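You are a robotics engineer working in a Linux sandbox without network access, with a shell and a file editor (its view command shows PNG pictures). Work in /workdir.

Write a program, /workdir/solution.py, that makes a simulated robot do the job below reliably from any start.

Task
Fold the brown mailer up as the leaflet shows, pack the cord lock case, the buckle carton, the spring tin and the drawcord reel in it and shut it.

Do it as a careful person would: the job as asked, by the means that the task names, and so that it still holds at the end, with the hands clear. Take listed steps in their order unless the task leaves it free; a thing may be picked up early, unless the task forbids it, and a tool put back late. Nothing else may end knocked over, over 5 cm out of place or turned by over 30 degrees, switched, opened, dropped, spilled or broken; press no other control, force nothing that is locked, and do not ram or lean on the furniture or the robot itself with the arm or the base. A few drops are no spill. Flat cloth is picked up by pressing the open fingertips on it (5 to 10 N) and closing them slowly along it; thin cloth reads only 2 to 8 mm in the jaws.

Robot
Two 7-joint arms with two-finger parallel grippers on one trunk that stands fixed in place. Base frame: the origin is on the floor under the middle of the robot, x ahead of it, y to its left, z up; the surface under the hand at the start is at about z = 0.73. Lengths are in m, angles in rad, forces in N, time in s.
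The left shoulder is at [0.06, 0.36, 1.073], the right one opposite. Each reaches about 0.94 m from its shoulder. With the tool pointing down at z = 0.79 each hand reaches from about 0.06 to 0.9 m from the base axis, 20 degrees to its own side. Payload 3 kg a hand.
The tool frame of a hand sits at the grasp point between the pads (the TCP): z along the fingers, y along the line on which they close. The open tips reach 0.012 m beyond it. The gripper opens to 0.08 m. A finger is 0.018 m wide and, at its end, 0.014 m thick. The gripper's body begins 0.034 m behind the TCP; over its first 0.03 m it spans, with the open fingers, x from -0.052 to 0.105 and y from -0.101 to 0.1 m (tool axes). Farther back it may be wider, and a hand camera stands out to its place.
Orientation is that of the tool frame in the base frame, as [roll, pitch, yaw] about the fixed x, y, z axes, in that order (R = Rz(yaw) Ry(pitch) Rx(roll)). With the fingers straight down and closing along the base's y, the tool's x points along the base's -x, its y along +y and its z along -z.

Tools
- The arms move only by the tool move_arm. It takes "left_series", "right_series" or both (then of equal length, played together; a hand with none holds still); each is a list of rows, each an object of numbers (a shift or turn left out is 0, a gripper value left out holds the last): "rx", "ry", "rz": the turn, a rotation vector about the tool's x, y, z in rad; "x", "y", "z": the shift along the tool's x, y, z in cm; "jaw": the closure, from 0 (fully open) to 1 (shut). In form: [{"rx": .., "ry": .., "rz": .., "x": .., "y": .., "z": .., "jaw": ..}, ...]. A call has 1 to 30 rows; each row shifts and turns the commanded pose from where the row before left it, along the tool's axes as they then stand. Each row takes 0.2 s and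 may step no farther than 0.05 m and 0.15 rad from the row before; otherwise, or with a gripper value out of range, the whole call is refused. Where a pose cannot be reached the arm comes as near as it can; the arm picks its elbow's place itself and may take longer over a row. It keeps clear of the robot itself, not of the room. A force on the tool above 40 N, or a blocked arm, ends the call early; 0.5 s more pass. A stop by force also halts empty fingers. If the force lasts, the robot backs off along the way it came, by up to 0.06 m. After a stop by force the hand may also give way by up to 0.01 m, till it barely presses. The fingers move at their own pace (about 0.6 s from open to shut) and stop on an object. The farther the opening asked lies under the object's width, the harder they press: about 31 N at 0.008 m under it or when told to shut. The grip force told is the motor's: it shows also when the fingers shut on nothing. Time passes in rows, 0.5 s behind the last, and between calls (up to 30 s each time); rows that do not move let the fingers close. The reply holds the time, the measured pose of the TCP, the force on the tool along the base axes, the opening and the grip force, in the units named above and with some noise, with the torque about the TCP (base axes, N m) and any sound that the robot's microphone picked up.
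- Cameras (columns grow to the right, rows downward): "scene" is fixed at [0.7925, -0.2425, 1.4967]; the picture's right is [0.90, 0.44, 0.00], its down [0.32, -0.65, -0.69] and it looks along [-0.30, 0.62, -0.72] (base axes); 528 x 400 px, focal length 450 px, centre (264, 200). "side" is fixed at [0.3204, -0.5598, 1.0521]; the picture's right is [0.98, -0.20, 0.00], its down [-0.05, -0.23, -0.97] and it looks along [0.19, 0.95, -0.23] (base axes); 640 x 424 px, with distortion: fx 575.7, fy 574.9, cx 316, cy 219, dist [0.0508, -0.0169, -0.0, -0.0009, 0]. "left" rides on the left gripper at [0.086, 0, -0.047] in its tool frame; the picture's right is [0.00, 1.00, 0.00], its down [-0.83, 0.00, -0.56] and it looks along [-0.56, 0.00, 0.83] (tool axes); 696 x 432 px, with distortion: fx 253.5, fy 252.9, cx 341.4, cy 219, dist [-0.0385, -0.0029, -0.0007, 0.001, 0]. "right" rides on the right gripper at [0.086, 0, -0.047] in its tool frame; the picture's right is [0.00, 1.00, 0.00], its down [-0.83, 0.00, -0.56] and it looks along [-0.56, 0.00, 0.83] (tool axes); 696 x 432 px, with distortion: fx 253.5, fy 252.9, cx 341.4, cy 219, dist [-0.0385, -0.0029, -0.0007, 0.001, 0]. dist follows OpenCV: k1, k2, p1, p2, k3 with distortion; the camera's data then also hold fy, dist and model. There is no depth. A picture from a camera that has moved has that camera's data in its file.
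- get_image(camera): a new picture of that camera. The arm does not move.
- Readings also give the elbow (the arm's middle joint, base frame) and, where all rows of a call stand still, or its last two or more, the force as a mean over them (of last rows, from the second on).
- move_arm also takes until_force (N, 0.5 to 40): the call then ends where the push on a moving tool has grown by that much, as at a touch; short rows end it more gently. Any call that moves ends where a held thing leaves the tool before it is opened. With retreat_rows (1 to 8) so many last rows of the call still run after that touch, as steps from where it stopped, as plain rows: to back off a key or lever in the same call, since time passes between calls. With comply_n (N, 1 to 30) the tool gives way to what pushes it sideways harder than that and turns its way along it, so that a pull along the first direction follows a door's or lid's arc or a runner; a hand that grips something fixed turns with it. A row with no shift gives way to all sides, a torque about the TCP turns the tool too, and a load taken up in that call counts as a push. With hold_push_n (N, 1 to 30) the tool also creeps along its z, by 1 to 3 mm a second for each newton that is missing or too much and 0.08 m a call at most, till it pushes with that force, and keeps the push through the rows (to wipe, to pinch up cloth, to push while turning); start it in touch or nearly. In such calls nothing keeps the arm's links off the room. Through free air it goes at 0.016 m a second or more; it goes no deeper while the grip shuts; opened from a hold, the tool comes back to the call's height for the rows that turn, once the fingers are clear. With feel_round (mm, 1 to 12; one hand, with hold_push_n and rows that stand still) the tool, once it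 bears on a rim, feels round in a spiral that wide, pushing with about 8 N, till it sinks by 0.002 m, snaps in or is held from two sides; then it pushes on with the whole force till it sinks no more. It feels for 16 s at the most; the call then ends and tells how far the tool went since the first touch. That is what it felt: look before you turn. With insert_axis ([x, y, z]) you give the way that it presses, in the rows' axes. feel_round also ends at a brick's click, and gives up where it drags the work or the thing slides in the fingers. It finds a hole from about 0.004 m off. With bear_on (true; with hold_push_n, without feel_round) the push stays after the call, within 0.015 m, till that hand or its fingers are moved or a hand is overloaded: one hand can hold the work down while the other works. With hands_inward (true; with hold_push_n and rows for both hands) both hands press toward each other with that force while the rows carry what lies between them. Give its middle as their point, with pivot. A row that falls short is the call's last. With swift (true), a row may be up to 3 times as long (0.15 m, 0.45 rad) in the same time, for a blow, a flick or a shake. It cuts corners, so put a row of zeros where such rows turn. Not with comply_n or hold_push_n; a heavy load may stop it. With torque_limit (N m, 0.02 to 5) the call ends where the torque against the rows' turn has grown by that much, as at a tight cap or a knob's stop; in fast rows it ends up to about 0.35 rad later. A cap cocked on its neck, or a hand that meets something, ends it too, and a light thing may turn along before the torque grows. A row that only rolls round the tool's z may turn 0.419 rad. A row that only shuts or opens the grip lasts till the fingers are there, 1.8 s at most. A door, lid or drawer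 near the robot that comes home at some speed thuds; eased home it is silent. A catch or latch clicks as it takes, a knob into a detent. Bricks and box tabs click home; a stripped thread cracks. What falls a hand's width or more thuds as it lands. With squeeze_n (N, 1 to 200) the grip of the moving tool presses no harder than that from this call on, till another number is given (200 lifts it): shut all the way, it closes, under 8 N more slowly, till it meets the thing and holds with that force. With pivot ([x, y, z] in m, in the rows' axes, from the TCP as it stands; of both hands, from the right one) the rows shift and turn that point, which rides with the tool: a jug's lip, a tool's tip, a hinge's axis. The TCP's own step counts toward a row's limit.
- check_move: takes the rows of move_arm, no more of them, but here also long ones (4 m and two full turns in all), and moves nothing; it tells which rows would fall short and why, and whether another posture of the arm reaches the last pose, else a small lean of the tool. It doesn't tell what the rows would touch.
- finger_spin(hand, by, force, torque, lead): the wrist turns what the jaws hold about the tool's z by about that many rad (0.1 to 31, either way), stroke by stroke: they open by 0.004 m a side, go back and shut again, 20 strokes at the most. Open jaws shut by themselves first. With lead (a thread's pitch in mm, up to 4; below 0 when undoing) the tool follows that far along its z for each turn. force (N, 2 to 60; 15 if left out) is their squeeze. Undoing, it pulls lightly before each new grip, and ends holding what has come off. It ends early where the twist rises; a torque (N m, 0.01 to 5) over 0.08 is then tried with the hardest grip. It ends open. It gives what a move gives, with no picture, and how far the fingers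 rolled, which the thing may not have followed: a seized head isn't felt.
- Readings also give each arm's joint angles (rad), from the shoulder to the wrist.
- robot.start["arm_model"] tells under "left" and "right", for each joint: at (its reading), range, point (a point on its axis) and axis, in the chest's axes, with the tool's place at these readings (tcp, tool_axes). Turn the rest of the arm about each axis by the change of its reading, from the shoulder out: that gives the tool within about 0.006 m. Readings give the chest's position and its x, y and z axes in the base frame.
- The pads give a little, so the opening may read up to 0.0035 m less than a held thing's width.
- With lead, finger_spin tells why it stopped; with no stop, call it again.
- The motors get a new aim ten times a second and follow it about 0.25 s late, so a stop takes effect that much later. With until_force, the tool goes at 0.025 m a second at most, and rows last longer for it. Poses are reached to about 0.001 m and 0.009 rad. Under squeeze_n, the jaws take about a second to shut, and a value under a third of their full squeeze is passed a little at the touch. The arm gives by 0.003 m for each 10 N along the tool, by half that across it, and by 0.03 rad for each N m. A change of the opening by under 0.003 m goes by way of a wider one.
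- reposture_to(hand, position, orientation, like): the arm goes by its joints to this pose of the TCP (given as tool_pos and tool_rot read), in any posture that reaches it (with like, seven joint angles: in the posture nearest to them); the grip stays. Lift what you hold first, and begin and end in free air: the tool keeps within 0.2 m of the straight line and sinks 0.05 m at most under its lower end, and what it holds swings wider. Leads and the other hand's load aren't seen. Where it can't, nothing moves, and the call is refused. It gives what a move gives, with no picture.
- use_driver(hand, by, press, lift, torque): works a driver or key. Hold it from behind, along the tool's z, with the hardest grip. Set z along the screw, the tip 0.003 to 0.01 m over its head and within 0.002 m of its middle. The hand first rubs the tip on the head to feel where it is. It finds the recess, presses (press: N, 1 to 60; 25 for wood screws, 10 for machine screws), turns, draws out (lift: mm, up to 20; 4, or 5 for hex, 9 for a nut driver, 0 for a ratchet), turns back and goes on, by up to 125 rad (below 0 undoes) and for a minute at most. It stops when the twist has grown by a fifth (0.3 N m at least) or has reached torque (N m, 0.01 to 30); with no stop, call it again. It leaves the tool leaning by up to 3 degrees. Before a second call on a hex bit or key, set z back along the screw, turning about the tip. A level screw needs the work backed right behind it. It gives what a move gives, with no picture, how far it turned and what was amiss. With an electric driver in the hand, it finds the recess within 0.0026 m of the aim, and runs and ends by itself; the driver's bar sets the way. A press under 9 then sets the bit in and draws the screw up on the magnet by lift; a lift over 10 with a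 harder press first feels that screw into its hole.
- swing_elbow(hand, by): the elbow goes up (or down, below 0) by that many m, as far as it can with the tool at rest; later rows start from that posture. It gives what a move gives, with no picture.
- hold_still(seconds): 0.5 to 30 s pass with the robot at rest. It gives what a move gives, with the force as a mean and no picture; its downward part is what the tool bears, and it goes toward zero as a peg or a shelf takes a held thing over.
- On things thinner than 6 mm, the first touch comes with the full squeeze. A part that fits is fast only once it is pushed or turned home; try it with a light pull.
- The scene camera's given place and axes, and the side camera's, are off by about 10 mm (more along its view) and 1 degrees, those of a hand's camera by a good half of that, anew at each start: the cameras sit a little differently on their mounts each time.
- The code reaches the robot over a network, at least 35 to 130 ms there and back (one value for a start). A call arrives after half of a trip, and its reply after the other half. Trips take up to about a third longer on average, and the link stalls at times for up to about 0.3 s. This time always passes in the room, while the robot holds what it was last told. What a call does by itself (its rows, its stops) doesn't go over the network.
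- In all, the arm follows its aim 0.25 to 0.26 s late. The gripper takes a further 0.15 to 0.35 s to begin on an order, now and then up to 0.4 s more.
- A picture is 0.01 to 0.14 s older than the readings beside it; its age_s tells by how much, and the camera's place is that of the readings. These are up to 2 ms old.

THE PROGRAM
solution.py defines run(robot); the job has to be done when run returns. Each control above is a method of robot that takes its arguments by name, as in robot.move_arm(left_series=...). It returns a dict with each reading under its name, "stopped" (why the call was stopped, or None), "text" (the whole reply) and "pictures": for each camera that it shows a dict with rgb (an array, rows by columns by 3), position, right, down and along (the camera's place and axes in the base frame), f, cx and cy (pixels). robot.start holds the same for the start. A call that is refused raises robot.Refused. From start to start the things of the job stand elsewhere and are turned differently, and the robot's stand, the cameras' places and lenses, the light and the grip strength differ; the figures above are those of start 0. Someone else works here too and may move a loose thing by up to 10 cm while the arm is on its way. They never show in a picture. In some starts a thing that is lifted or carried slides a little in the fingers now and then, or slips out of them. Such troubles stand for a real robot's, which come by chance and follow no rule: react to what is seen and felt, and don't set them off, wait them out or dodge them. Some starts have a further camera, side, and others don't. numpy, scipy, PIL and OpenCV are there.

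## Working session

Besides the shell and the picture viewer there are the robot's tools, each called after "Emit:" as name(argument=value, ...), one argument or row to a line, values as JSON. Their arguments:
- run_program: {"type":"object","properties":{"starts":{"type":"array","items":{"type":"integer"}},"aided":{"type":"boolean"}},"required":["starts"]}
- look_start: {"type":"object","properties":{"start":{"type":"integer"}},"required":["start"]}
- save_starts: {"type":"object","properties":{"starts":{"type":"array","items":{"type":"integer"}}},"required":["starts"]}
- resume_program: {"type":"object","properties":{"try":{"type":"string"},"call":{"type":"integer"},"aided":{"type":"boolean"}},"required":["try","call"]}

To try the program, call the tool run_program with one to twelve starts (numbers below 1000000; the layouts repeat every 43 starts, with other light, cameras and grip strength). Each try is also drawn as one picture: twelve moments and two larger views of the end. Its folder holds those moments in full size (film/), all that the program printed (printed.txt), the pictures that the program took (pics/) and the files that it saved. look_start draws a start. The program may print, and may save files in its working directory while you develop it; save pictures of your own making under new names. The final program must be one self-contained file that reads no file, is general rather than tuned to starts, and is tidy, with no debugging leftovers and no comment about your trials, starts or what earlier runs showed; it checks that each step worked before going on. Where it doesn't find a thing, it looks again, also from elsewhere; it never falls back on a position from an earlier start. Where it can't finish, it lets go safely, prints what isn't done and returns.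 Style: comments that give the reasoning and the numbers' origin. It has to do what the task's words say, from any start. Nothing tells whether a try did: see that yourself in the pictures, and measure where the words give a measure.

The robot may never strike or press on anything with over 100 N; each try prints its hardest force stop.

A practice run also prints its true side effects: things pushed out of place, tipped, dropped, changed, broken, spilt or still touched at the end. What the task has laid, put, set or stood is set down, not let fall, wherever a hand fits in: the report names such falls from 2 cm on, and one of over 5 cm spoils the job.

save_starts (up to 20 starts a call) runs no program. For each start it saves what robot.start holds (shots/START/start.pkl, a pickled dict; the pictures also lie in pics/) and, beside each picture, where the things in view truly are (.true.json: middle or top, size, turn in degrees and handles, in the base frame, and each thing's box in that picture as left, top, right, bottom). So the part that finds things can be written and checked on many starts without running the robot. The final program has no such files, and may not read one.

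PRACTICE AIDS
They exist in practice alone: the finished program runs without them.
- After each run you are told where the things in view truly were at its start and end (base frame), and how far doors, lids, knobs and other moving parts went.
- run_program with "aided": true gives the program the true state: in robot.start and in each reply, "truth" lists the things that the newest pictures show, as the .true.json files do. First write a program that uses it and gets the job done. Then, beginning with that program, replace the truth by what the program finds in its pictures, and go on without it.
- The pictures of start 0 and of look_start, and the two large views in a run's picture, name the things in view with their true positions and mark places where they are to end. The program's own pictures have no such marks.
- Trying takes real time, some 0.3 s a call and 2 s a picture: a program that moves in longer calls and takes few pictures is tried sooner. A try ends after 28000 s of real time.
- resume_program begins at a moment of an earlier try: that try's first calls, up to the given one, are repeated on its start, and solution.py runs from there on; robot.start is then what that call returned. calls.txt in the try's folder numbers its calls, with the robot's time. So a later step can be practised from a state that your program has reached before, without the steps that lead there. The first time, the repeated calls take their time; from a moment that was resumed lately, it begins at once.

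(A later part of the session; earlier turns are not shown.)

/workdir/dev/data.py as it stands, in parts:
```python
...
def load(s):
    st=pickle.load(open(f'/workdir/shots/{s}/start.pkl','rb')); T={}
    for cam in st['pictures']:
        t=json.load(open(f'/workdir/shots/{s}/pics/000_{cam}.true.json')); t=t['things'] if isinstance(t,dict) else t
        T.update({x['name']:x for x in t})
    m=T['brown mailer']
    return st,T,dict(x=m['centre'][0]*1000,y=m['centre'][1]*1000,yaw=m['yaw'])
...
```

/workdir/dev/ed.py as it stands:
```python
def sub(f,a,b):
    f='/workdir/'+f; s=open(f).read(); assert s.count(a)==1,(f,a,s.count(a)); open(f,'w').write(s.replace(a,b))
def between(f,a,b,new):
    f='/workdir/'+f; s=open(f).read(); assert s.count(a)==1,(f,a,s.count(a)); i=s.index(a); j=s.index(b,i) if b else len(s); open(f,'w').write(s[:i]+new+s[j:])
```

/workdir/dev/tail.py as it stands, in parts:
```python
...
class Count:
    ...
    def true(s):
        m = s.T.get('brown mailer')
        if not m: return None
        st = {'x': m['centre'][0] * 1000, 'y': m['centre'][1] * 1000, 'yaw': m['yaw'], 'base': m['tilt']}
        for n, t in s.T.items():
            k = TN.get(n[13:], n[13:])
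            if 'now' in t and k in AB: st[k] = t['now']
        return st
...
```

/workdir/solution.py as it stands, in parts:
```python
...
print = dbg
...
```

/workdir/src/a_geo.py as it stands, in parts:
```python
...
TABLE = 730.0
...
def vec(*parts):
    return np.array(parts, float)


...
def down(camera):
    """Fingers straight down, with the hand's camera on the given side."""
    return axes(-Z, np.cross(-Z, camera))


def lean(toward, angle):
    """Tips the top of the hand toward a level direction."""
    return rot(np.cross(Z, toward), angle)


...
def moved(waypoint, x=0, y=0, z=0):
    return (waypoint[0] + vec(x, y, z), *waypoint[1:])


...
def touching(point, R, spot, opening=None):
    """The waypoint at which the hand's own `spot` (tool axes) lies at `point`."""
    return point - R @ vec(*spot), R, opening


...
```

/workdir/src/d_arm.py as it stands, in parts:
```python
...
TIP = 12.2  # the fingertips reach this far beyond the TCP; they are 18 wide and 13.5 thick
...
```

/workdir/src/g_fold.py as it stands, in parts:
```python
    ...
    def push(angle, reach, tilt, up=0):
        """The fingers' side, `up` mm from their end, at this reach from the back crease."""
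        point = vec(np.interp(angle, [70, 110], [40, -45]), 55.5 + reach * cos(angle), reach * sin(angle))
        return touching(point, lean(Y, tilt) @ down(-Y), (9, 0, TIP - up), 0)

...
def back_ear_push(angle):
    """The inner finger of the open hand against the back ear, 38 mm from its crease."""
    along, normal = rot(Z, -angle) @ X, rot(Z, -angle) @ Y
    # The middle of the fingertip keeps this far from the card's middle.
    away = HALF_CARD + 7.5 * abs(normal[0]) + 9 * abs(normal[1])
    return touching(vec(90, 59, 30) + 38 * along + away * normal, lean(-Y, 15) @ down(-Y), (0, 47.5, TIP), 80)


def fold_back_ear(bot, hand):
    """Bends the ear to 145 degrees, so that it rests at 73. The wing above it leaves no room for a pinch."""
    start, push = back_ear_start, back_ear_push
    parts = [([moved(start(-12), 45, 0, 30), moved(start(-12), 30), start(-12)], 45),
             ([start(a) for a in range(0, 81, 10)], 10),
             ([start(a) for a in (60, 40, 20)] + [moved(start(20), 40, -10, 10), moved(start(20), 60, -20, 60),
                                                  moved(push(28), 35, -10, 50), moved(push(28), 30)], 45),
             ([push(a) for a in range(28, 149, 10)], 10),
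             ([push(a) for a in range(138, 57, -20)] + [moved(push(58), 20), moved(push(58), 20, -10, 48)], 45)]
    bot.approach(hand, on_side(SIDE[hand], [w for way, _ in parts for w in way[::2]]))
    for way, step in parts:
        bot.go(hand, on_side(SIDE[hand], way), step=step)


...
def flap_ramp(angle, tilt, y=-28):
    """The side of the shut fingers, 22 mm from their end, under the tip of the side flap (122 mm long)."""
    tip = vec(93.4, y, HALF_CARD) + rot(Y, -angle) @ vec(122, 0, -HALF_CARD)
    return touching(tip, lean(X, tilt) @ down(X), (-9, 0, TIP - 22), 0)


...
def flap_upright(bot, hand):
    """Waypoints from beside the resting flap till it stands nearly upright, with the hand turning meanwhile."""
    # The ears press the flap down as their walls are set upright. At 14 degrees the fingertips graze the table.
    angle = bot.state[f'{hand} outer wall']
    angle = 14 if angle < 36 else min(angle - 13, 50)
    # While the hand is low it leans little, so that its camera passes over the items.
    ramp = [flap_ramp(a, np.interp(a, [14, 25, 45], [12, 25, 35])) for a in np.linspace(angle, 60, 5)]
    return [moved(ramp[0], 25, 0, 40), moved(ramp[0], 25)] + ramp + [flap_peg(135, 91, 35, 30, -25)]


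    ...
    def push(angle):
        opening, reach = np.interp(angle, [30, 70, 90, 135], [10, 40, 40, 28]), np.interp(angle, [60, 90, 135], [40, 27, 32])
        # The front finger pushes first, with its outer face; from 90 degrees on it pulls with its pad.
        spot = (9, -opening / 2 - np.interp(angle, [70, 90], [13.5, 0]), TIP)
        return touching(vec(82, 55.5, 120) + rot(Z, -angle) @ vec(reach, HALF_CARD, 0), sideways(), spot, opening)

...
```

```bash
cd /workdir; cat src/c_find.py; sed -n 1,200p dev/mock2.py
```

```text
# name: (length, width, height); a round thing has no turn to find.
ITEMS = {'spring tin': (41, 41, 20), 'cord lock case': (64, 44, 22),
         'buckle carton': (62, 40, 21), 'drawcord reel': (42, 42, 21)}
GRID = 1.5


def is_round(name):
    return ITEMS[name][0] == ITEMS[name][1]


def item_looks(name, shot):
    """What tells the item from the table: an image, the height at which the pattern lies, and the least score."""
    if name == 'drawcord reel':
        return np.clip(shot.rosy - 0.3, 0, 0.4) / 0.4, 11, 0.35
    if name == 'spring tin':
        return np.clip(-shot.yellow - 0.15, 0, 0.3) / 0.3, 10, 0.35
    if name == 'cord lock case':
        return np.clip(shot.rosy, -0.1, 0.2) * (np.abs(shot.yellow) < 0.4) / 0.2, 13, 0.15
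    return shot.light, 21, 0.08


def item_pattern(name, yaw):
    """A pattern that sums to nought; its positive and negative parts each weigh one."""
    span = np.arange(-33, 34) * GRID
    u = np.abs(span[:, None] * cos(yaw) + span * sin(yaw))
    v = np.abs(span * cos(yaw) - span[:, None] * sin(yaw))
    length, width, _ = ITEMS[name]
    # Distance outside the item's outline.
    out = np.hypot(u, v) - length / 2 if is_round(name) else np.maximum(u - length / 2, v - width / 2)
    if is_round(name):
        return blur(np.float32((out < 0) / (out < 0).sum() - (out > 12) / (out > 12).sum()), 4)
    if name == 'cord lock case':
        # Two rows of three orange cord locks, 19 mm apart, in a bluish rim.
        high = np.minimum(np.hypot(u, v - 9.5), np.hypot(u - 19, v - 9.5)) < 7
        low = (out > -3) & (out < 4)
    else:
        # A white margin between the darker print and the shade round the carton.
        high = (out < 0) & (out > -6)
        low = ((out > 0) & (out < 7)) | ((u < 22) & (v < 11))
    return blur(np.float32(high / high.sum() - low / low.sum()), 0.7)


def find_item(name, shot, room, state, area):
    """The item's x, y, yaw and score within area = (x from, x to, y from, y to), or None."""
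    image, height, least = item_looks(name, shot)
    xs, ys = (np.arange(low - 33 * GRID, high + 34 * GRID, GRID) for low, high in (area[:2], area[2:]))
    view, seen = shot.from_above(np.float32(image), xs, ys, height)
    # The mailer, the leaflet and the table's edge would mislead, and so would the two bright round things.
    seen &= ~shot.on_mailer(state, xs, ys, height) & (xs[:, None] < room.foot(ys) + 20) & (xs[:, None] > room.edge + 5)
    if is_round(name):
        view = cv2.morphologyEx(view, cv2.MORPH_CLOSE, np.ones((13, 13)))  # fills in the white label
    else:
        bright = np.float32((shot.rosy > 0.5) | (shot.yellow < -0.35))
        seen &= blur(shot.from_above(bright, xs, ys, height)[0], 4) < 0.08
    seen = np.float32(seen)
    # What isn't seen takes the shade of its surroundings.
    view = view * seen + (1 - seen) * blur(view * seen, 8) / np.maximum(blur(seen, 8), 1e-4)
    possible = (cv2.blur(seen, (31, 31)) > 0.85) & room.on_table(xs[:, None], ys, 5)
    yaws = [0] if is_round(name) else np.arange(0, 180, 6)
    scores = np.array([cv2.matchTemplate(view, item_pattern(name, yaw), cv2.TM_CCORR) for yaw in yaws])
    scores *= possible[33:-33, 33:-33]
    k, row, column = np.unravel_index(np.argmax(scores), scores.shape)
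    best = scores[k, row, column]
    if best < least:
        return None
    # The middle of the peak is steadier than its top.
    turns = np.arange(-3, 4) if len(yaws) > 1 else np.zeros(1, int)
    near = np.pad(scores, ((0, 0), (5, 5), (5, 5)))[(k + turns) % len(yaws), row:row + 11, column:column + 11]
    weights = np.maximum(near - 0.85 * best, 0)
    dk, dr, dc = ((weights * (i - i.mean())).sum() / weights.sum() for i in np.indices(near.shape))
    return {'x': xs[row + 33] + dr * GRID, 'y': ys[column + 33] + dc * GRID, 'yaw': 6 * (k + dk), 'score': best}


class Room:
    """What bounds the free table: its front edge, the wall on the left and the leaflet at the back."""

    XS, YS = np.arange(150, 1050, 2.0), np.arange(-450, 850, 2.0)

    def __init__(self, shots, blank):
        xs, ys = self.XS, self.YS
        # The floor is darker than the table. The robot's stand is darker still, so the edge is the farthest clear step.
        steps = self.all_along(np.hstack([s[:, np.abs(ys - blank['y']) < 350] for s in self.slopes(shots, 0)]))
        steps *= xs < blank['x']
        self.edge = float(xs[(steps >= min(0.025, steps.max())) & (steps >= np.roll(steps, 1))].max())
        # The wall throws a dark seam some 22 mm before its face.
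        steps = self.all_along(np.vstack([-s[np.abs(xs - self.edge - 200) < 180] for s in self.slopes(shots, 1)]).T)
        self.wall = float(ys[np.argmax(steps * (ys > blank['y'] + 250))]) + 22
        self.feet = self.leaflet_foot(shots, blank)
        # The leaflet is 265 mm high and leans back by 0.6 of its height.
        self.leaflet = np.array([(x + 0.6 * z + 15, y, TABLE + z) for x, y in zip(self.feet[::20], ys[::20])
                                 if x < xs[-1] for z in range(25, 266, 40)]).reshape(-1, 3)

    def slopes(self, shots, axis):
        """Each shot's change of brightness along the axis; NaN where there is card or no view."""
        for shot in shots:
            light, seen = shot.from_above(shot.light, self.XS, self.YS)
            bare = seen & (shot.from_above(shot.brown, self.XS, self.YS)[0] < 0.5)
            bare = cv2.erode(np.uint8(bare), np.ones((9, 9))) > 0
            yield np.where(bare, np.gradient(blur(light, 1.5), axis=axis), np.nan)

    @staticmethod
    def all_along(values):
        """Each row's median, or 0 where too little of the row was seen."""
        counted = np.isfinite(values).sum(1) > 40
        typical = np.zeros(len(values))
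        typical[counted] = np.nanmedian(values[counted], axis=1)
        return typical

    def leaflet_foot(self, shots, blank):
        """For each y, where the leaflet stands: 30 mm before the nearest of its brown drawings."""
        xs, ys = self.XS, self.YS
        drawn = np.zeros((len(xs), len(ys)), bool)
        for shot in shots:
            brown, seen = shot.from_above(shot.brown * (shot.rosy > 0.05), xs, ys)
            patches = np.uint8(seen & (brown > 0.7) & ~shot.on_mailer(blank, xs, ys, 0, 15))
            drawn |= cv2.morphologyEx(patches, cv2.MORPH_OPEN, np.ones((13, 13))) > 0
        drawn &= (xs[:, None] > self.edge + 370) & (ys > self.wall - 720) & (ys < self.wall - 30)
        nearest = np.float32(np.where(drawn.any(0), xs[drawn.argmax(0)] - 30, xs[-1]))
        # The sheet goes on between the drawings and 50 mm beyond them; to the right stands another like it.
        feet = cv2.erode(nearest[None], np.ones((1, 51)))[0]
        right = ys < self.wall - 560
        feet[right] = np.minimum(feet[right], feet[~right][:75].min())
        return feet

    def foot(self, y):
        return np.interp(y, self.YS, self.feet)

    def on_table(self, x, y, margin):
        return (x > self.edge + margin) & (x < self.foot(y) - margin) & (y < self.wall - margin)

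    def clearance(self, balls):
        """The least distance to the wall or the leaflet, for each set of balls."""
        centres, radii = balls
        least = (self.wall - centres[:, :, 1] - radii).min(1)
        return np.minimum(least, gap(balls, (self.leaflet, vec(15)))) if len(self.leaflet) else least
"""kinematics-only check of src/ over the layouts: mock2.py [-v] starts..."""
import sys,glob,time,os
os.environ['OMP_NUM_THREADS']=os.environ['OPENBLAS_NUM_THREADS']='1'
from data import *
exec(compile(''.join(open(f).read() for f in sorted(glob.glob('/workdir/src/[a-z]_*.py'))),'/workdir/solution.py','exec'))
cv2.setNumThreads(1)
np.set_printoptions(precision=1,suppress=True,linewidth=200)
VERB='-v' in sys.argv
class Mock:
    class Refused(Exception): pass
    def __init__(s,n):
        s.st,s.T,s.m=load(n); st=s.st; s.arm={h:Arm(st['arm_model'][h],st['chest position'],st['chest axes']) for h in OTHER}
        s.q={h:np.array([st[h+'_joint angles']]) for h in OTHER}; s.w={h:.08 for h in OTHER}; s.t=0; s.cmd={h:[x[0] for x in s.arm[h].forward(s.q[h])[:2]] for h in OTHER}
        s.start=dict(st,**s.reply()); s.reset(); s.bot=None
    def reset(s): s.near={}; s.g=s.c=999; s.cost=0; s.slack=9; s.jump=0; s.swung=0; s.ring=(999,)
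    def reply(s):
        r=dict(stopped=None,text='click click',clock=s.t)
        for h,a in s.arm.items():
            p,R,_,_=a.forward(s.q[h]); r.update({h+'_tool_pos':p[0]/1000,h+'_tool_rot':Rotation.from_matrix(R[0]).as_euler('xyz'),h+'_ft_force':[0,0,30],h+'_width':s.w[h],h+'_joint angles':s.q[h][0]})
        return r
    def check(s):
        B={h:s.arm[h].balls(s.q[h]) for h in OTHER}; g=gap(B['left'],B['right'])[0]; c=min(s.bot.room.clearance(some(b,0,-3))[0] for b in B.values())
        s.g=min(s.g,g); s.c=min(s.c,c); s.slack=min(s.slack,*[np.minimum(s.q[h]-a.low,a.high-s.q[h]).min() for h,a in s.arm.items()])
        b=B['right']; d=b[0][0]-vec(s.bot.room.edge+175,s.bot.room.wall-815,TABLE+40); d=np.hypot(np.maximum(0,np.hypot(d[:,0],d[:,1])-50),np.maximum(0,d[:,2]))-b[1]; d[-2:]=999
        if d.min()<s.ring[0]:
            f=sys._getframe(1)
            while f.f_code.co_name in('go','grip','shift','rise','together','move_arm','reposture_to','swing','approach'): f=f.f_back
            s.ring=(round(d.min()),int(d.argmin())-16,f.f_code.co_name)
        if os.environ.get('LOW') and s.bot.place:
            f=sys._getframe(1)
            while f.f_code.co_name in('go','grip','shift','rise','together','move_arm','reposture_to','swing','approach','pinch'): f=f.f_back
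            for h in OTHER:
                p,R,_,_=s.arm[h].forward(s.q[h]); p=p[0]; R=R[0]; w=s.w[h]*500
                P=np.array([(x,sd*(w+y),z) for x in(-9,9) for sd in(-1,1) for y,z in((0,12),(13.5,12),(17,-10),(25,-30))])@R.T+p; r_=np.zeros(len(P))
                P=np.vstack([P,HAND[:-3,:3]@R.T+p]); r_=np.r_[r_,HAND[:-3,3]]; k=P[:,2]-r_<TABLE+25
                pl=s.bot.first_place if s.step<5 else s.bot.place
                for q_,rr in zip(P[k],r_[k]):
                    d=q_[:2]-(pl['x'],pl['y'])
                    if d[1]+rr>150: s.low.setdefault((s.step,f.f_code.co_name,h[0],int(rr)),[]).append(d)
        if VERB and min(g,c)<12:
            f=sys._getframe(1)
            while f.f_code.co_name in('go','grip','shift','rise','together','move_arm','reposture_to','swing','approach'): f=f.f_back
            key=(f.f_code.co_name,f.f_lineno,'arm' if g<c else 'room'); b=B['left']; wl=s.bot.room.wall-b[0][0,:,1]-b[1]
            D=np.linalg.norm(B['left'][0][0][:,None]-B['right'][0][0],axis=2)-b[1][:,None]-b[1]
            if min(g,c)<s.near.get(key,(12,))[0]: s.near[key]=(round(min(g,c)),tuple(map(int,np.unravel_index(D.argmin(),D.shape))) if g<c else ('wall',int(wl.argmin()),round(wl.min())),s.q['left'][0],s.q['right'][0])
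    def move_arm(s,left_series=None,right_series=None,**kw):
        S={h:x for h,x in(('left',left_series),('right',right_series)) if x}
        for i in range(max(map(len,S.values()))):
            for h,x in S.items():
                row=x[i]; p,R=s.cmd[h]; d=np.array([row.get(c,0) for c in'xyz'])*10; rv=[row.get('r'+c,0) for c in'xyz']
                assert np.linalg.norm(d)<=50 and np.linalg.norm(rv)<=.15
                s.cmd[h]=p+R@d,R@Rotation.from_rotvec(rv).as_matrix(); q,_=s.arm[h].solve(s.q[h],*s.cmd[h],10); s.jump=max(s.jump,np.abs(q-s.q[h]).max()); s.q[h]=q
                if 'jaw' in row: s.w[h]=.08*(1-row['jaw'])
            s.t+=.2; s.check()
        s.t+=.6; return s.reply()
    def reposture_to(s,hand,position,orientation,like):
        s.cmd[hand]=np.array(position)*1000,Rotation.from_euler('xyz',orientation).as_matrix(); q0=s.q[hand]; q1,_=s.arm[hand].solve(np.array([like]),*s.cmd[hand],10)
        for u in np.linspace(0,1,12): s.q[hand]=q0+(q1-q0)*u; s.check()
        s.t+=3; s.cost=max(s.cost,s.bot.lastcost); return s.reply()
    def swing_elbow(s,hand,by):
        a=s.arm[hand]; s.swung+=1; h=lambda q:a.forward(q)[2][0,3,2]; h0=h(s.q[hand])
        for _ in range(60):
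            c=[a.solve(s.q[hand]+d*vec(.02,0,-.02,0,0,0,0),*s.cmd[hand],10)[0] for d in(1,-1)]; q=max(c,key=h)
            if h(q)<=h(s.q[hand]) or h(q)>h0+by*1000: break
            s.q[hand]=q
        return s.reply()
    def hold_still(s,seconds): s.t+=seconds; return s.reply()
_Bot=Bot
class Bot(_Bot):
    def plan(s,*a): r=super().plan(*a); s.lastcost=r[1]; return r
    def swing(s,hand,way,leave_room=None):
        if VERB:
            s.rise(hand); others=s.balls(OTHER[hand]); q,c=_Bot.plan(s,hand,way,others,leave_room)
            if c>9 and q is not None:
                a=s.arm[hand]; b=a.balls(q); f=sys._getframe(1)
                while f.f_code.co_name in('approach','pinch'): f=f.f_back
                D=np.linalg.norm(b[0][:,:,None]-others[0][0],axis=3)-b[1][:,None]-others[1]; sl=np.minimum(q-a.low,a.high-q)
                print('      swing',f.f_code.co_name,hand,f'{c:.0f} n{len(q)} slack {sl.min():.2f}@',*np.unravel_index(sl.argmin(),sl.shape),f'q6 {np.abs(q[:,5]).min():.2f} jump {np.abs(np.diff(q,axis=0)).max():.2f} own {a.own_clearance(b).min():.0f}@{a.own_clearance(b).argmin()} room {s.room.clearance(b).min():.0f}@{s.room.clearance(b).argmin()} gap {D.min():.0f}@',*np.unravel_index(D.argmin(),D.shape),q[0],q[len(q)//2])
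        super().swing(hand,way,leave_room)
    def shot(s,hand,picture=None): return super().shot(hand,s.robot.st['pictures'][hand]) if s.robot.t==0 else s.first[hand]
    def look(s,hands,doubt=None):
        for h in hands: s.set_frame(h,s.state)
    def spot(s,name,shots,area):
        if name not in s.items: t=s.robot.T[name]; s.items[name]=dict(x=t['centre'][0]*1000,y=t['centre'][1]*1000,yaw=0 if is_round(name) else t['yaw'])
        return True
    def width(s,hand):
        f=sys._getframe(1); return f.f_locals['grasp'][1] if 'grasp' in f.f_locals else 9.4 if f.f_code.co_name=='seat_wall' else super().width(hand)
still_pinched=lambda *a:None
_shift=shift_item
def shift_item(bot,name,swept): bot.shifts+=name[0]; return _shift(bot,name,swept)
for n in [int(a) for a in sys.argv[1:] if a!='-v']:
    r=Mock(n); bot=r.bot=Bot(r); bot.first={h:bot.shot(h) for h in OTHER}; bot.shifts=''; r.low={}
    find_blank=lambda shots:r.m; fine_fit=lambda *a:(r.m,1); o=''; t0=time.time()
    for i,(name,step) in enumerate(STEPS[:int(os.environ.get('LAST',99))+1]):
        (i==8 and bot.expect({'left outer wall':30})); r.reset(); r.step=i; t=r.t; c=time.time()
        if os.environ.get('FROM') and i==int(os.environ['FROM'].split(':')[1]):
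            import pickle; m=pickle.load(open(f"/workdir/runs/{os.environ['FROM'].split(':')[0]}/log.pkl",'rb'))['marks'][i]; bot.room.__dict__=m['room']
            for k in('state','items','place','first_place','high'): setattr(bot,k,m[k])
            print(bot.state)
        try: step(bot)
        except Trouble as e:
            o+=f' !!{i} {e}'
            if VERB: print(bot.items,bot.room.wall,bot.room.edge); import traceback; print([(f.name,f.lineno) for f in traceback.extract_tb(e.__traceback__)],r.q)
            break
        for k,v in r.near.items(): print('     ',k,v)
        if VERB: print(i,name,f'sim {r.t-t:.0f} cpu {time.time()-c:.1f} cost {r.cost:.1f} gap {r.g:.0f} room {r.c:.0f} slack {r.slack:.2f} jump {r.jump:.2f}')
        bad=(f'c{r.cost:.0f}'*int(r.cost>10)+f'g{r.g:.0f}'*int(r.g<12)+f'r{r.c:.0f}'*int(r.c<5 and i>0)+f's{r.slack:.2f}'*int(r.slack<.03)+f'j{r.jump:.1f}'*int(r.jump>.6)+f'E{r.swung}'*int(r.swung>0)+f'RING{r.ring}'*int(r.ring[0]<8))
        if bad: o+=f' {i}:{bad}'
    bot.place=bot.place or ROOM; bot.first_place=bot.first_place or ROOM; print(n,f"X{bot.first_place['x']:.0f}/{bot.place['x']:.0f} Y{bot.place['y']:.0f} sim {r.t:.0f} cpu {time.time()-t0:.0f} [{bot.shifts}]",getattr(bot,'info',''),o,flush=True)
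    for k,v in r.low.items():
        if k[1] not in('pick','shift_item','put_in'): v=np.array(v); print('    ',k,v.min(0).round(),v.max(0).round())
```

```bash
cd /workdir; ls runs/064_start25 runs/064_start25/film runs/064_start25/pics | head -60; cat dev/all.sh; python3 - <<'E'
import json,glob
for n in (25,31,37,34):
    f=glob.glob(f'shots/{n}/pics/*scene*.true.json')
    print(n,f)
    if f:
        d=json.load(open(f[0]))
        for t in (d if isinstance(d,list) else d.get('things',d)):
            print('  ',str(t)[:200])
E
```

```text
runs/064_start25:
calls.txt
dbg.txt
film
film.png
log.pkl
pics
printed.txt
solution.py

runs/064_start25/film:
00_0s.png
01_41s.png
02_71s.png
03_105s.png
04_140s.png
05_183s.png
06_248s.png
07_308s.png
08_384s.png
09_482s.png
10_595s.png
11_713s.png

runs/064_start25/pics:
000_left.json
000_left.png
000_right.json
000_right.png
000_scene.json
000_scene.png
000_side.json
000_side.png
001_left.json
001_left.png
002_right.json
002_right.png
005_right.json
005_right.png
007_right.json
007_right.png
010_right.json
010_right.png
012_left.json
012_left.png
015_left.json
015_left.png
017_left.json
017_left.png
020_right.json
020_right.png
029_left.json
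029_left.png
042_left.json
042_left.png
049_right.json
049_right.png
058_right.json
058_right.png
061_left.json
#!/bin/bash
cd /workdir/dev; python3 mock2.py $(seq 0 2 42) > /tmp/a.txt 2>&1 & python3 mock2.py $(seq 1 2 42) > /tmp/b.txt 2>&1; wait; cat /tmp/a.txt /tmp/b.txt | sort -n
25 ['shots/25/pics/000_scene.true.json']
   {'name': 'brown mailer', 'centre': [0.576, 0.192, 0.731], 'size': [0.186, 0.111, 0.003], 'yaw': -145.0, 'tilt': 0, 'foot_top_z': [0.73, 0.733], 'box': [232, 217, 339, 288]}
   {'name': 'cord lock case', 'centre': [0.604, 0.434, 0.741], 'size': [0.064, 0.044, 0.022], 'yaw': 59.0, 'tilt': 0, 'foot_top_z': [0.73, 0.752], 'box': [264, 170, 286, 192]}
   {'name': 'brown mailer inside', 'top': [0.579, 0.189, 0.733], 'size': [0.142, 0.084], 'yaw': -145.0}
   {'name': 'buckle carton', 'centre': [0.492, 0.437, 0.74], 'size': [0.062, 0.04, 0.021], 'yaw': -101.0, 'tilt': 0, 'foot_top_z': [0.73, 0.751], 'box': [215, 174, 234, 196]}
   {'name': 'spring tin', 'centre': [0.669, 0.526, 0.74], 'size': [0.041, 0.041, 0.02], 'yaw': -33.0, 'tilt': 0, 'foot_top_z': [0.73, 0.75], 'box': [282, 151, 298, 166]}
   {'name': 'drawcord reel', 'centre': [0.418, 0.452, 0.74], 'size': [0.042, 0.042, 0.021], 'yaw': 98.0, 'tilt': 0, 'foot_top_z': [0.73, 0.751], 'box': [182, 176, 201, 193]}
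   {'name': 'brown mailer right back ear', 'centre': [0.529, 0.059, 0.731], 'handles': [[0.511, 0.051, 0.731]], 'moves': 'turns', 'axis': [-0.57, 0.82, 0.0], 'pivot': [0.551, 0.071, 0.731], 'now': 0.0, '
   {'name': 'brown mailer right wall top', 'centre': [0.449, 0.104, 0.731], 'moves': 'turns', 'axis': [-0.57, 0.82, 0.0], 'pivot': [0.452, 0.106, 0.731], 'now': 0.0, 'shut_open': [90.0, 0.0], 'box': [207
   {'name': 'brown mailer right outer wall', 'centre': [0.475, 0.123, 0.731], 'moves': 'turns', 'axis': [-0.57, 0.82, 0.0], 'pivot': [0.499, 0.139, 0.731], 'now': -0.0, 'shut_open': [90.0, 0.0], 'box': [
   {'name': 'brown mailer right inner wall', 'centre': [0.423, 0.086, 0.731], 'handles': [[0.405, 0.075, 0.731]], 'moves': 'turns', 'axis': [-0.57, 0.82, 0.0], 'pivot': [0.446, 0.103, 0.731], 'now': 0.0,
   {'name': 'brown mailer right lid wing', 'centre': [0.587, -0.005, 0.731], 'handles': [[0.577, -0.026, 0.731]], 'moves': 'turns', 'axis': [-0.57, 0.82, 0.0], 'pivot': [0.603, 0.009, 0.731], 'now': 0.0,
   {'name': 'brown mailer right front ear', 'centre': [0.435, 0.196, 0.731], 'handles': [[0.422, 0.182, 0.731]], 'moves': 'turns', 'axis': [-0.57, 0.82, 0.0], 'pivot': [0.454, 0.212, 0.731], 'now': -0.0,
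   {'name': 'brown mailer back wall', 'centre': [0.624, 0.122, 0.731], 'moves': 'turns', 'axis': [-0.82, -0.57, 0.0], 'pivot': [0.608, 0.146, 0.731], 'now': -0.0, 'shut_open': [90.0, 0.0], 'box': [277, 2
   {'name': 'brown mailer lid', 'centre': [0.671, 0.054, 0.731], 'moves': 'turns', 'axis': [-0.82, -0.57, 0.0], 'pivot': [0.641, 0.099, 0.731], 'now': -0.0, 'shut_open': [90.0, 0.0], 'box': [305, 256, 41
   {'name': 'brown mailer front wall', 'centre': [0.529, 0.262, 0.731], 'moves': 'turns', 'axis': [0.82, 0.57, 0.0], 'pivot': [0.545, 0.238, 0.731], 'now': 0.0, 'shut_open': [90.0, 0.0], 'box': [212, 207
   {'name': 'liner ring', 'centre': [0.525, -0.165, 0.75], 'size': [0.1, 0.1, 0.04], 'yaw': -90.0, 'tilt': 0, 'foot_top_z': [0.73, 0.77], 'box': [278, 372, 355, 400]}
31 ['shots/31/pics/000_scene.true.json']
   {'name': 'brown mailer', 'centre': [0.478, 0.167, 0.731], 'size': [0.186, 0.111, 0.003], 'yaw': -109.0, 'tilt': 0, 'foot_top_z': [0.73, 0.733], 'box': [254, 274, 361, 366]}
   {'name': 'cord lock case', 'centre': [0.567, 0.458, 0.741], 'size': [0.064, 0.044, 0.022], 'yaw': 35.0, 'tilt': 0, 'foot_top_z': [0.73, 0.752], 'box': [224, 208, 251, 234]}
   {'name': 'brown mailer inside', 'top': [0.482, 0.165, 0.733], 'size': [0.142, 0.084], 'yaw': -109.0}
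   {'name': 'buckle carton', 'centre': [0.443, 0.402, 0.74], 'size': [0.062, 0.04, 0.021], 'yaw': -32.0, 'tilt': 0, 'foot_top_z': [0.73, 0.751], 'box': [190, 245, 223, 269]}
   {'name': 'spring tin', 'centre': [0.836, 0.487, 0.74], 'size': [0.041, 0.041, 0.02], 'yaw': -15.0, 'tilt': 0, 'foot_top_z': [0.73, 0.75], 'box': [306, 168, 322, 182]}
   {'name': 'drawcord reel', 'centre': [0.682, 0.458, 0.74], 'size': [0.042, 0.042, 0.021], 'yaw': -93.0, 'tilt': 0, 'foot_top_z': [0.73, 0.751], 'box': [267, 193, 286, 210]}
   {'name': 'brown mailer right lid wing', 'centre': [0.603, 0.014, 0.731], 'handles': [[0.608, -0.008, 0.731]], 'moves': 'turns', 'axis': [-0.94, 0.33, 0.0], 'pivot': [0.608, 0.035, 0.731], 'now': 0.0, 
   {'name': 'brown mailer lid', 'centre': [0.637, 0.112, 0.731], 'moves': 'turns', 'axis': [-0.33, -0.94, 0.0], 'pivot': [0.586, 0.13, 0.731], 'now': -0.0, 'shut_open': [90.0, 0.0], 'box': [339, 256, 442
   {'name': 'brown mailer right back ear', 'centre': [0.519, 0.031, 0.731], 'handles': [[0.509, 0.015, 0.731]], 'moves': 'turns', 'axis': [-0.94, 0.33, 0.0], 'pivot': [0.529, 0.054, 0.731], 'now': 0.0, '
   {'name': 'brown mailer tuck flap', 'centre': [0.711, 0.086, 0.731], 'handles': [[0.728, 0.08, 0.731]], 'moves': 'turns', 'axis': [-0.33, -0.94, 0.0], 'pivot': [0.687, 0.094, 0.731], 'now': -0.0, 'shut
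   {'name': 'brown mailer back wall', 'centre': [0.558, 0.139, 0.731], 'moves': 'turns', 'axis': [-0.33, -0.94, 0.0], 'pivot': [0.531, 0.149, 0.731], 'now': -0.0, 'shut_open': [90.0, 0.0], 'box': [310, 2
   {'name': 'brown mailer right outer wall', 'centre': [0.438, 0.051, 0.731], 'moves': 'turns', 'axis': [-0.94, 0.33, 0.0], 'pivot': [0.448, 0.079, 0.731], 'now': -0.0, 'shut_open': [90.0, 0.0], 'box': [
   {'name': 'brown mailer left lid wing', 'centre': [0.671, 0.209, 0.731], 'handles': [[0.688, 0.224, 0.731]], 'moves': 'turns', 'axis': [0.94, -0.33, 0.0], 'pivot': [0.662, 0.19, 0.731], 'now': 0.0, 'sh
   {'name': 'brown mailer right wall top', 'centre': [0.427, 0.021, 0.731], 'moves': 'turns', 'axis': [-0.94, 0.33, 0.0], 'pivot': [0.429, 0.024, 0.731], 'now': 0.0, 'shut_open': [90.0, 0.0], 'box': [318
   {'name': 'brown mailer right inner wall', 'centre': [0.417, -0.009, 0.731], 'handles': [[0.41, -0.029, 0.731]], 'moves': 'turns', 'axis': [-0.94, 0.33, 0.0], 'pivot': [0.426, 0.017, 0.731], 'now': 0.0
   {'name': 'brown mailer left front ear', 'centre': [0.437, 0.302, 0.731], 'handles': [[0.447, 0.319, 0.731]], 'moves': 'turns', 'axis': [0.94, -0.33, 0.0], 'pivot': [0.427, 0.28, 0.731], 'now': -0.0, '
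37 ['shots/37/pics/000_scene.true.json']
   {'name': 'brown mailer', 'centre': [0.55, 0.13, 0.731], 'size': [0.186, 0.111, 0.003], 'yaw': -69.0, 'tilt': 0, 'foot_top_z': [0.73, 0.733], 'box': [173, 235, 236, 308]}
   {'name': 'cord lock case', 'centre': [0.598, 0.534, 0.741], 'size': [0.064, 0.044, 0.022], 'yaw': -162.0, 'tilt': 0, 'foot_top_z': [0.73, 0.752], 'box': [273, 155, 298, 171]}
   {'name': 'brown mailer inside', 'top': [0.554, 0.131, 0.733], 'size': [0.142, 0.084], 'yaw': -69.0}
   {'name': 'buckle carton', 'centre': [0.697, 0.503, 0.74], 'size': [0.062, 0.04, 0.021], 'yaw': 7.0, 'tilt': 0, 'foot_top_z': [0.73, 0.751], 'box': [306, 167, 333, 185]}
   {'name': 'spring tin', 'centre': [0.605, 0.403, 0.74], 'size': [0.041, 0.041, 0.02], 'yaw': -105.0, 'tilt': 0, 'foot_top_z': [0.73, 0.75], 'box': [264, 184, 282, 200]}
   {'name': 'drawcord reel', 'centre': [0.473, 0.512, 0.74], 'size': [0.042, 0.042, 0.021], 'yaw': 123.0, 'tilt': 0, 'foot_top_z': [0.73, 0.751], 'box': [229, 153, 245, 168]}
   {'name': 'brown mailer front wall', 'centre': [0.472, 0.099, 0.731], 'moves': 'turns', 'axis': [-0.37, 0.93, 0.0], 'pivot': [0.498, 0.11, 0.731], 'now': 0.0, 'shut_open': [90.0, 0.0], 'box': [141, 239
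   {'name': 'brown mailer right front ear', 'centre': [0.514, -0.007, 0.731], 'handles': [[0.525, -0.023, 0.731]], 'moves': 'turns', 'axis': [-0.93, -0.37, 0.0], 'pivot': [0.504, 0.015, 0.731], 'now': -0
   {'name': 'brown mailer right outer wall', 'centre': [0.595, 0.016, 0.731], 'moves': 'turns', 'axis': [-0.93, -0.37, 0.0], 'pivot': [0.584, 0.043, 0.731], 'now': -0.0, 'shut_open': [90.0, 0.0], 'box': 
   {'name': 'brown mailer left inner wall', 'centre': [0.482, 0.304, 0.731], 'handles': [[0.474, 0.323, 0.731]], 'moves': 'turns', 'axis': [0.93, 0.37, 0.0], 'pivot': [0.492, 0.277, 0.731], 'now': 0.0, '
   {'name': 'brown mailer right wall top', 'centre': [0.607, -0.014, 0.731], 'moves': 'turns', 'axis': [-0.93, -0.37, 0.0], 'pivot': [0.605, -0.011, 0.731], 'now': 0.0, 'shut_open': [90.0, 0.0], 'box': [
   {'name': 'brown mailer left front ear', 'centre': [0.431, 0.206, 0.731], 'handles': [[0.427, 0.225, 0.731]], 'moves': 'turns', 'axis': [0.93, 0.37, 0.0], 'pivot': [0.438, 0.182, 0.731], 'now': -0.0, '
   {'name': 'brown mailer right inner wall', 'centre': [0.618, -0.044, 0.731], 'handles': [[0.626, -0.063, 0.731]], 'moves': 'turns', 'axis': [-0.93, -0.37, 0.0], 'pivot': [0.608, -0.017, 0.731], 'now': 
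   {'name': 'brown mailer left wall top', 'centre': [0.493, 0.274, 0.731], 'moves': 'turns', 'axis': [0.93, 0.37, 0.0], 'pivot': [0.494, 0.271, 0.731], 'now': 0.0, 'shut_open': [90.0, 0.0], 'box': [185, 
   {'name': 'brown mailer back wall', 'centre': [0.629, 0.161, 0.731], 'moves': 'turns', 'axis': [0.37, -0.93, 0.0], 'pivot': [0.602, 0.15, 0.731], 'now': -0.0, 'shut_open': [90.0, 0.0], 'box': [234, 235
   {'name': 'brown mailer right back ear', 'centre': [0.669, 0.054, 0.731], 'handles': [[0.673, 0.035, 0.731]], 'moves': 'turns', 'axis': [-0.93, -0.37, 0.0], 'pivot': [0.662, 0.078, 0.731], 'now': 0.0, 
34 ['shots/34/pics/000_scene.true.json']
   {'name': 'brown mailer', 'centre': [0.552, 0.15, 0.731], 'size': [0.186, 0.111, 0.003], 'yaw': -81.0, 'tilt': 0, 'foot_top_z': [0.73, 0.733], 'box': [132, 218, 225, 298]}
   {'name': 'cord lock case', 'centre': [0.715, 0.408, 0.741], 'size': [0.064, 0.044, 0.022], 'yaw': 179.0, 'tilt': 0, 'foot_top_z': [0.73, 0.752], 'box': [290, 197, 322, 224]}
   {'name': 'brown mailer inside', 'top': [0.556, 0.151, 0.733], 'size': [0.142, 0.084], 'yaw': -81.0}
   {'name': 'buckle carton', 'centre': [0.834, 0.501, 0.74], 'size': [0.062, 0.04, 0.021], 'yaw': 147.0, 'tilt': 0, 'foot_top_z': [0.73, 0.751], 'box': [354, 194, 384, 221]}
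   {'name': 'spring tin', 'centre': [0.464, 0.41, 0.74], 'size': [0.041, 0.041, 0.02], 'yaw': 83.0, 'tilt': 0, 'foot_top_z': [0.73, 0.75], 'box': [215, 165, 231, 180]}
   {'name': 'drawcord reel', 'centre': [0.63, 0.496, 0.74], 'size': [0.042, 0.042, 0.021], 'yaw': -167.0, 'tilt': 0, 'foot_top_z': [0.73, 0.751], 'box': [286, 169, 303, 186]}
   {'name': 'brown mailer right outer wall', 'centre': [0.57, 0.029, 0.731], 'moves': 'turns', 'axis': [-0.99, -0.15, 0.0], 'pivot': [0.566, 0.058, 0.731], 'now': -0.0, 'shut_open': [90.0, 0.0], 'box': [
   {'name': 'brown mailer right front ear', 'centre': [0.487, 0.025, 0.731], 'handles': [[0.493, 0.007, 0.731]], 'moves': 'turns', 'axis': [-0.99, -0.15, 0.0], 'pivot': [0.481, 0.049, 0.731], 'now': -0.0
   {'name': 'brown mailer front wall', 'centre': [0.469, 0.138, 0.731], 'moves': 'turns', 'axis': [-0.15, 0.99, 0.0], 'pivot': [0.497, 0.142, 0.731], 'now': 0.0, 'shut_open': [90.0, 0.0], 'box': [111, 21
   {'name': 'brown mailer right wall top', 'centre': [0.575, -0.003, 0.731], 'moves': 'turns', 'axis': [-0.99, -0.15, 0.0], 'pivot': [0.574, 0.001, 0.731], 'now': 0.0, 'shut_open': [90.0, 0.0], 'box': [1
   {'name': 'brown mailer right back ear', 'centre': [0.651, 0.05, 0.731], 'handles': [[0.65, 0.03, 0.731]], 'moves': 'turns', 'axis': [-0.99, -0.15, 0.0], 'pivot': [0.649, 0.074, 0.731], 'now': 0.0, 'sh
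   {'name': 'brown mailer right inner wall', 'centre': [0.579, -0.034, 0.731], 'handles': [[0.583, -0.055, 0.731]], 'moves': 'turns', 'axis': [-0.99, -0.15, 0.0], 'pivot': [0.575, -0.006, 0.731], 'now': 
   {'name': 'brown mailer back wall', 'centre': [0.636, 0.163, 0.731], 'moves': 'turns', 'axis': [0.15, -0.99, 0.0], 'pivot': [0.607, 0.159, 0.731], 'now': -0.0, 'shut_open': [90.0, 0.0], 'box': [178, 23
   {'name': 'brown mailer left front ear', 'centre': [0.453, 0.251, 0.731], 'handles': [[0.454, 0.271, 0.731]], 'moves': 'turns', 'axis': [0.99, 0.15, 0.0], 'pivot': [0.454, 0.227, 0.731], 'now': -0.0, '
   {'name': 'brown mailer left outer wall', 'centre': [0.534, 0.272, 0.731], 'moves': 'turns', 'axis': [0.99, 0.15, 0.0], 'pivot': [0.538, 0.243, 0.731], 'now': -0.0, 'shut_open': [90.0, 0.0], 'box': [18
   {'name': 'brown mailer right lid wing', 'centre': [0.734, 0.073, 0.731], 'handles': [[0.748, 0.055, 0.731]], 'moves': 'turns', 'axis': [-0.99, -0.15, 0.0], 'pivot': [0.728, 0.094, 0.731], 'now': 0.0, 
```

```bash
cd /workdir/dev; python3 - <<'E'
from ed import *
sub('dev/mock2.py',"k=P[:,2]-r_<TABLE+25","k=P[:,2]-r_<TABLE+(25 if os.environ['LOW']=='1' else 45)")
sub('dev/mock2.py',"if d[1]+rr>150: s.low","if (d[1]+rr>150 if os.environ['LOW']=='1' else d[1]-rr<-215): s.low")
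sub('src/g_fold.py','''    return touching(vec(90, 59, 30) + 38 * along + away * normal, lean(-Y, 15) @ down(-Y), (0, 47.5, TIP), 80)
''','''    # While the outer finger is far out, it keeps above the things that stand beside the work (40 mm high).
    crease = vec(90, 59, np.interp(angle, [48, 88], [48, 30]))
    return touching(crease + 38 * along + away * normal, lean(-Y, 15) @ down(-Y), (0, 47.5, TIP), 80)
''')
sub('src/g_fold.py','''moved(push(28), 35, -10, 50), moved(push(28), 30)], 45),''','''moved(push(28), 35, -10, 32), moved(push(28), 30)], 45),''')
sub('src/g_fold.py','''[moved(push(58), 20), moved(push(58), 20, -10, 48)], 45)]''','''[moved(push(58), 20, 0, 4), moved(push(58), 20, -10, 35)], 45)]''')
E
(LOW=2 python3 mock2.py 25 > /tmp/a.txt &  LOW=2 python3 mock2.py 30 >/tmp/b.txt; wait); cat /tmp/a.txt /tmp/b.txt
```

```text
25 X420/490 Y132 sim 621 cpu 37 [b]   3:c12 5:c12j0.6 6:RING(-3, 10, 'fold_back_ear') 7:c61s0.00RING(1, 10, 'fold_right_flap') 13:RING(7, 16, 'turn_tuck') 14:RING(7, 16, 'bend_wing') 15:RING(7, 16, 'hold_ledge')
     (6, 'fold_back_ear', 'r', 22) [ -53. -276.] [  46. -200.]
     (6, 'fold_back_ear', 'r', 0) [  19. -222.] [  37. -216.]
     (6, 'raise_flap', 'r', 22) [ -28. -325.] [ -28. -295.]
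     (7, 'fold_right_flap', 'r', 0) [ -42. -227.] [ -15. -218.]
     (7, 'fold_right_flap', 'r', 22) [ -28. -335.] [ -28. -301.]
     (13, 'hold_ledge', 'r', 48) [ -17. -224.] [ -17. -224.]
     (13, 'turn_tuck', 'r', 48) [ -17. -224.] [ -17. -224.]
     (14, 'bend_wing', 'r', 48) [ -17. -224.] [ -17. -224.]
     (15, 'hold_ledge', 'r', 48) [ -17. -224.] [ -17. -224.]
     (15, 'release', 'r', 48) [ -17. -224.] [ -17. -224.]
     (15, 'release', 'r', 22) [ -17. -227.] [ -17. -207.]
30 X349/484 Y82 sim 630 cpu 39 [s]   3:c19 5:c19s0.00 6:s0.00RING(4, 10, 'raise_flap') 7:c42s0.00RING(-2, 10, 'fold_right_flap') 13:RING(7, 16, 'turn_tuck') 14:RING(7, 16, 'bend_wing') 15:RING(7, 16, 'hold_ledge')
     (6, 'fold_back_ear', 'r', 22) [ -53. -276.] [  46. -200.]
     (6, 'fold_back_ear', 'r', 0) [  19. -222.] [  37. -216.]
     (6, 'raise_flap', 'r', 22) [ -28. -325.] [ -28. -295.]
     (7, 'fold_right_flap', 'r', 0) [ -42. -227.] [ -14. -218.]
     (7, 'fold_right_flap', 'r', 22) [ -28. -335.] [ -28. -301.]
     (13, 'hold_ledge', 'r', 48) [ -17. -224.] [ -17. -224.]
     (13, 'turn_tuck', 'r', 48) [ -17. -224.] [ -17. -224.]
     (14, 'bend_wing', 'r', 48) [ -17. -224.] [ -17. -224.]
     (15, 'hold_ledge', 'r', 48) [ -17. -224.] [ -17. -224.]
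     (15, 'release', 'r', 48) [ -17. -224.] [ -17. -224.]
     (15, 'release', 'r', 22) [ -17. -227.] [ -17. -207.]
```

```bash
cd /workdir/dev; python3 - <<'E'
from ed import *
sub('src/g_fold.py','''    # While the hand is low it leans little, so that its camera passes over the items.
    ramp = [flap_ramp(a, np.interp(a, [14, 25, 45], [12, 25, 35]))''','''    # While the hand is low it leans little, so that its camera passes over what stands beside the work.
    ramp = [flap_ramp(a, np.interp(a, [14, 35, 48], [12, 25, 35]))''')
E
cat relook.py; cat build.sh; cat ../src/b_see.py | sed -n 1,95p
```

```text
"""replays logged looks with the current fit: relook.py runs..."""
import glob,pickle,sys,os,re
os.environ['OMP_NUM_THREADS']=os.environ['OPENBLAS_NUM_THREADS']='1'
from data import saved
exec(''.join(open(f).read() for f in sorted(glob.glob('/workdir/src/[a-e]_*.py'))))
cv2.setNumThreads(1)
def looks(run):
    L=pickle.load(open(f'{run}/log.pkl','rb')); s=L['model']; b=Bot.__new__(Bot); b.arm={h:Arm(s['arm_model'][h],s['chest position'],s['chest axes']) for h in OTHER}; b.mount=L['mount']
    P=sorted(f for f in glob.glob(f'{run}/pics/*.png') if '/000_' not in f and f.endswith(('left.png','right.png')))[-len(L['taken']):]
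    for t,f in zip(L['taken'],P): t['file']=f
    #off=int(open(f'{run}/calls.txt').read().strip().split('\n')[-1].split()[0])-int([l for l in open(f'{run}/dbg.txt') if '=== end' in l][-1].split(']')[0][1:])
    for k in L['looks']:
        T=[t for t in L['taken'] if k['n']-k['count']<t['n']<=k['n']]
        def shots(T=T):
            out=[]
            for t in T:
                b.reply=t['reply']; out.append(b.shot(t['hand'],saved(t['file'])))
            return out
        m=[v for i,v in L['marks'].items() if v['n']<=k['n']][-1]
        yield k,shots,T[-1]['true'],[n for n in k['prior'] if n in PANELS and n not in m.get('settled',())]
if __name__=='__main__':
  for run in sys.argv[1:]:
    for k,shots,t,loose in looks(run):
        if not k['doubt'] or not t: continue
        st,share=fit_mailer(shots(),k['prior'],loose,k['doubt'])
        bad=lambda s:[f"{n}{s.get(n,0):.0f}/{t.get(n,0):.0f}" for n in k['doubt'] if abs(s.get(n,0)-t.get(n,0))>(12 if 'ear' not in n else 25) and 'wall top' not in n]+[f'{np.hypot(s["x"]-t["x"],s["y"]-t["y"]):.0f}mm']*int(np.hypot(s["x"]-t["x"],s["y"]-t["y"])>3.5)
        if bad(st) or bad(k['got']) or share<0.7: print(os.path.basename(run),k['n'],f'{share:.2f}','new',bad(st),'old',bad(k['got']),flush=True)
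#!/bin/bash
# [SLOW="{'expr':(chunk,[cams])}"] build.sh final | LAST AID ATTEMPTS [run step]
cd /workdir
if [ "$1" = final ]; then cat src/[a-z]_*.py > solution.py; else
python3 - "$@" <<'P'
import sys,glob,os,pickle
a=sys.argv[1:]; t=open('dev/tail.py').read()
for k,v in dict(LAST=a[0],AID=a[1],ATTEMPTS=a[2],RESUME=repr((a[3],int(a[4]))) if len(a)>3 else 'None',SLOW=os.environ.get('SLOW','{}'),EXTRA=open(os.environ['EXTRA']).read() if 'EXTRA' in os.environ else '').items(): t=t.replace(f'__{k}__',v)
open('solution.py','w').write(''.join(open(f).read() for f in sorted(glob.glob('src/[a-z]_*.py')))+t)
if len(a)>3:
    L=pickle.load(open(f'runs/{a[3]}/log.pkl','rb')); n=len(open(f'runs/{a[3]}/calls.txt').read().strip().split('\n'))
    last=int([l for l in open(f'runs/{a[3]}/dbg.txt') if '=== end' in l][-1].split(']')[0][1:]); n=int(open(f'runs/{a[3]}/calls.txt').read().strip().split('\n')[-1].split()[0])
    print('resume at call',n-last+L['marks'][int(a[4])]['n'])
P
fi
python3 -m py_compile solution.py


# ---------------------------------------------------------------- seeing

CORNERS, EDGE_POINTS = panel_points(), panel_points(spacing=5)
PANEL_ENDS = np.cumsum([len(corners) for corners in CORNERS.values()])[:-1]


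def sample(image, uv):
    uv = np.asarray(uv, np.float32)
    return cv2.remap(image, uv[..., 0], uv[..., 1], cv2.INTER_LINEAR, borderValue=0)


def blur(image, sigma):
    return cv2.GaussianBlur(image, (0, 0), sigma)


class Shot:
    """A hand camera's picture, freed of distortion, with its colours told against the table's."""

    def __init__(self, picture, mount, hiding=()):
        # mount: the camera's offset from its given place (3 shifts, 3 turns); calibration updates it.
        self.mount = mount
        self.place = np.array(picture['position']) * 1000
        self.axes = np.column_stack([picture[k] for k in ('right', 'down', 'along')])
        self.f = vec(picture['f'], picture.get('fy', picture['f']))
        self.centre = vec(picture['cx'], picture['cy'])
        K = np.array([[self.f[0], 0, self.centre[0]], [0, self.f[1], self.centre[1]], [0, 0, 1]])
        rgb = cv2.undistort(np.float32(picture['rgb']), K, np.array(picture.get('dist', np.zeros(5)), float))
        self.known = np.float32(rgb.sum(2) > 0)
        for centre, radius in hiding:
            self.hide(centre, radius)
        # Log colour ratios are the same in sun and shade. Most of a picture is grey table or wall,
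        # so its 35th percentile of yellowness is the colour cast.
        red, green, blue = np.moveaxis(np.log(blur(rgb, 0.7) + 4), 2, 0)
        self.light = (red + green + blue) / 3
        yellow, rosy = (red + green) / 2 - blue, red - green
        cast = np.percentile(yellow[self.known > 0], 35)
        self.yellow = yellow - cast
        self.rosy = rosy - np.median(rosy[np.abs(self.yellow) < 0.05])
        # The card is 0.30 yellower than the table and 0.16 rosier; red and orange things are far rosier.
        self.brown = np.float32(np.clip((self.yellow - 0.05) / 0.2, 0, 1) * (self.rosy < 0.42))
        self.votes = cv2.resize((2 * self.brown - 1) * self.known, None, fx=0.5, fy=0.5, interpolation=cv2.INTER_AREA)

    def local(self, points):
        turn = Rotation.from_rotvec(np.radians(self.mount[3:])).as_matrix()
        return ((points - self.place) @ self.axes - self.mount[:3]) @ turn

    def pixels(self, points):
        q = self.local(points)
        return self.centre + self.f * q[..., :2] / np.maximum(q[..., 2:], 10)

    def hide(self, centre, radius):
        """Marks what a ball of the robot covers as unknown."""
        q = self.local(centre)
        if q[2] > radius / 2:
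            across = unit(np.cross(q, X))
            angles = np.arange(0, 360, 30)[:, None]
            rim = q + radius * (cos(angles) * across + sin(angles) * np.cross(unit(q), across))
            uv = self.centre + self.f * rim[:, :2] / np.maximum(rim[:, 2:], 5)
            cv2.fillConvexPoly(self.known, cv2.convexHull(np.int32(uv)), 0)

    def from_above(self, image, xs, ys, height=0.0):
        """The image laid on a level grid (rows x, columns y), and where on it anything was seen."""
        grid = np.stack(np.broadcast_arrays(xs[:, None], ys, TABLE + height), 2)
        uv = self.pixels(grid)
        return sample(image, uv), (sample(self.known, uv) > 0.99) & (self.local(grid)[..., 2] > 10)

    def silhouette(self, corners, scale):
        """The mailer's silhouette, from its corners in the base frame, at `scale` times the picture's size."""
        mask = np.zeros([int(n * scale) for n in self.known.shape], np.uint8)
        uv = np.int32(np.round(16 * ((self.pixels(corners) + 0.5) * scale - 0.5)))
        for panel in np.split(uv, PANEL_ENDS):
            for face in np.split(panel, 2):
                cv2.fillPoly(mask, [face], 1, shift=4)
        return mask

    def on_mailer(self, state, xs, ys, height, margin=7):
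        """Where on a level grid the picture shows the mailer, or lies within margin / 2 pixels of it."""
        mask = cv2.dilate(self.silhouette(in_room(CORNERS, state), 1), np.ones((margin, margin)))
        return self.from_above(np.float32(mask), xs, ys, height)[0] > 0.1

    def edge_gaps(self, state, reach):
        """For the model's edge points on its silhouette: which they are, their outward normals,
        how many pixels farther out the brown ends, and whether a clean edge was there at all."""
        drawn = np.float32(self.silhouette(in_room(CORNERS, state), 3))
        drawn = blur(cv2.resize(drawn, self.known.shape[::-1], interpolation=cv2.INTER_AREA), 1.0)
        uv = self.pixels(in_room(EDGE_POINTS, state))[None]
        normals = -np.column_stack([sample(cv2.Sobel(drawn, -1, *d), uv)[0] for d in ((1, 0), (0, 1))]) / 8
        slope = np.linalg.norm(normals, axis=1)
        which = np.flatnonzero((slope > 0.25) & (sample(drawn, uv)[0] < 0.8))
        if not len(which):
            return which, np.zeros((0, 2)), np.zeros(0), np.zeros(0, bool)
        normals = normals[which] / slope[which, None]
        lines = uv[0, which, None] + np.arange(-reach, reach + 0.5)[:, None] * normals[:, None]
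```

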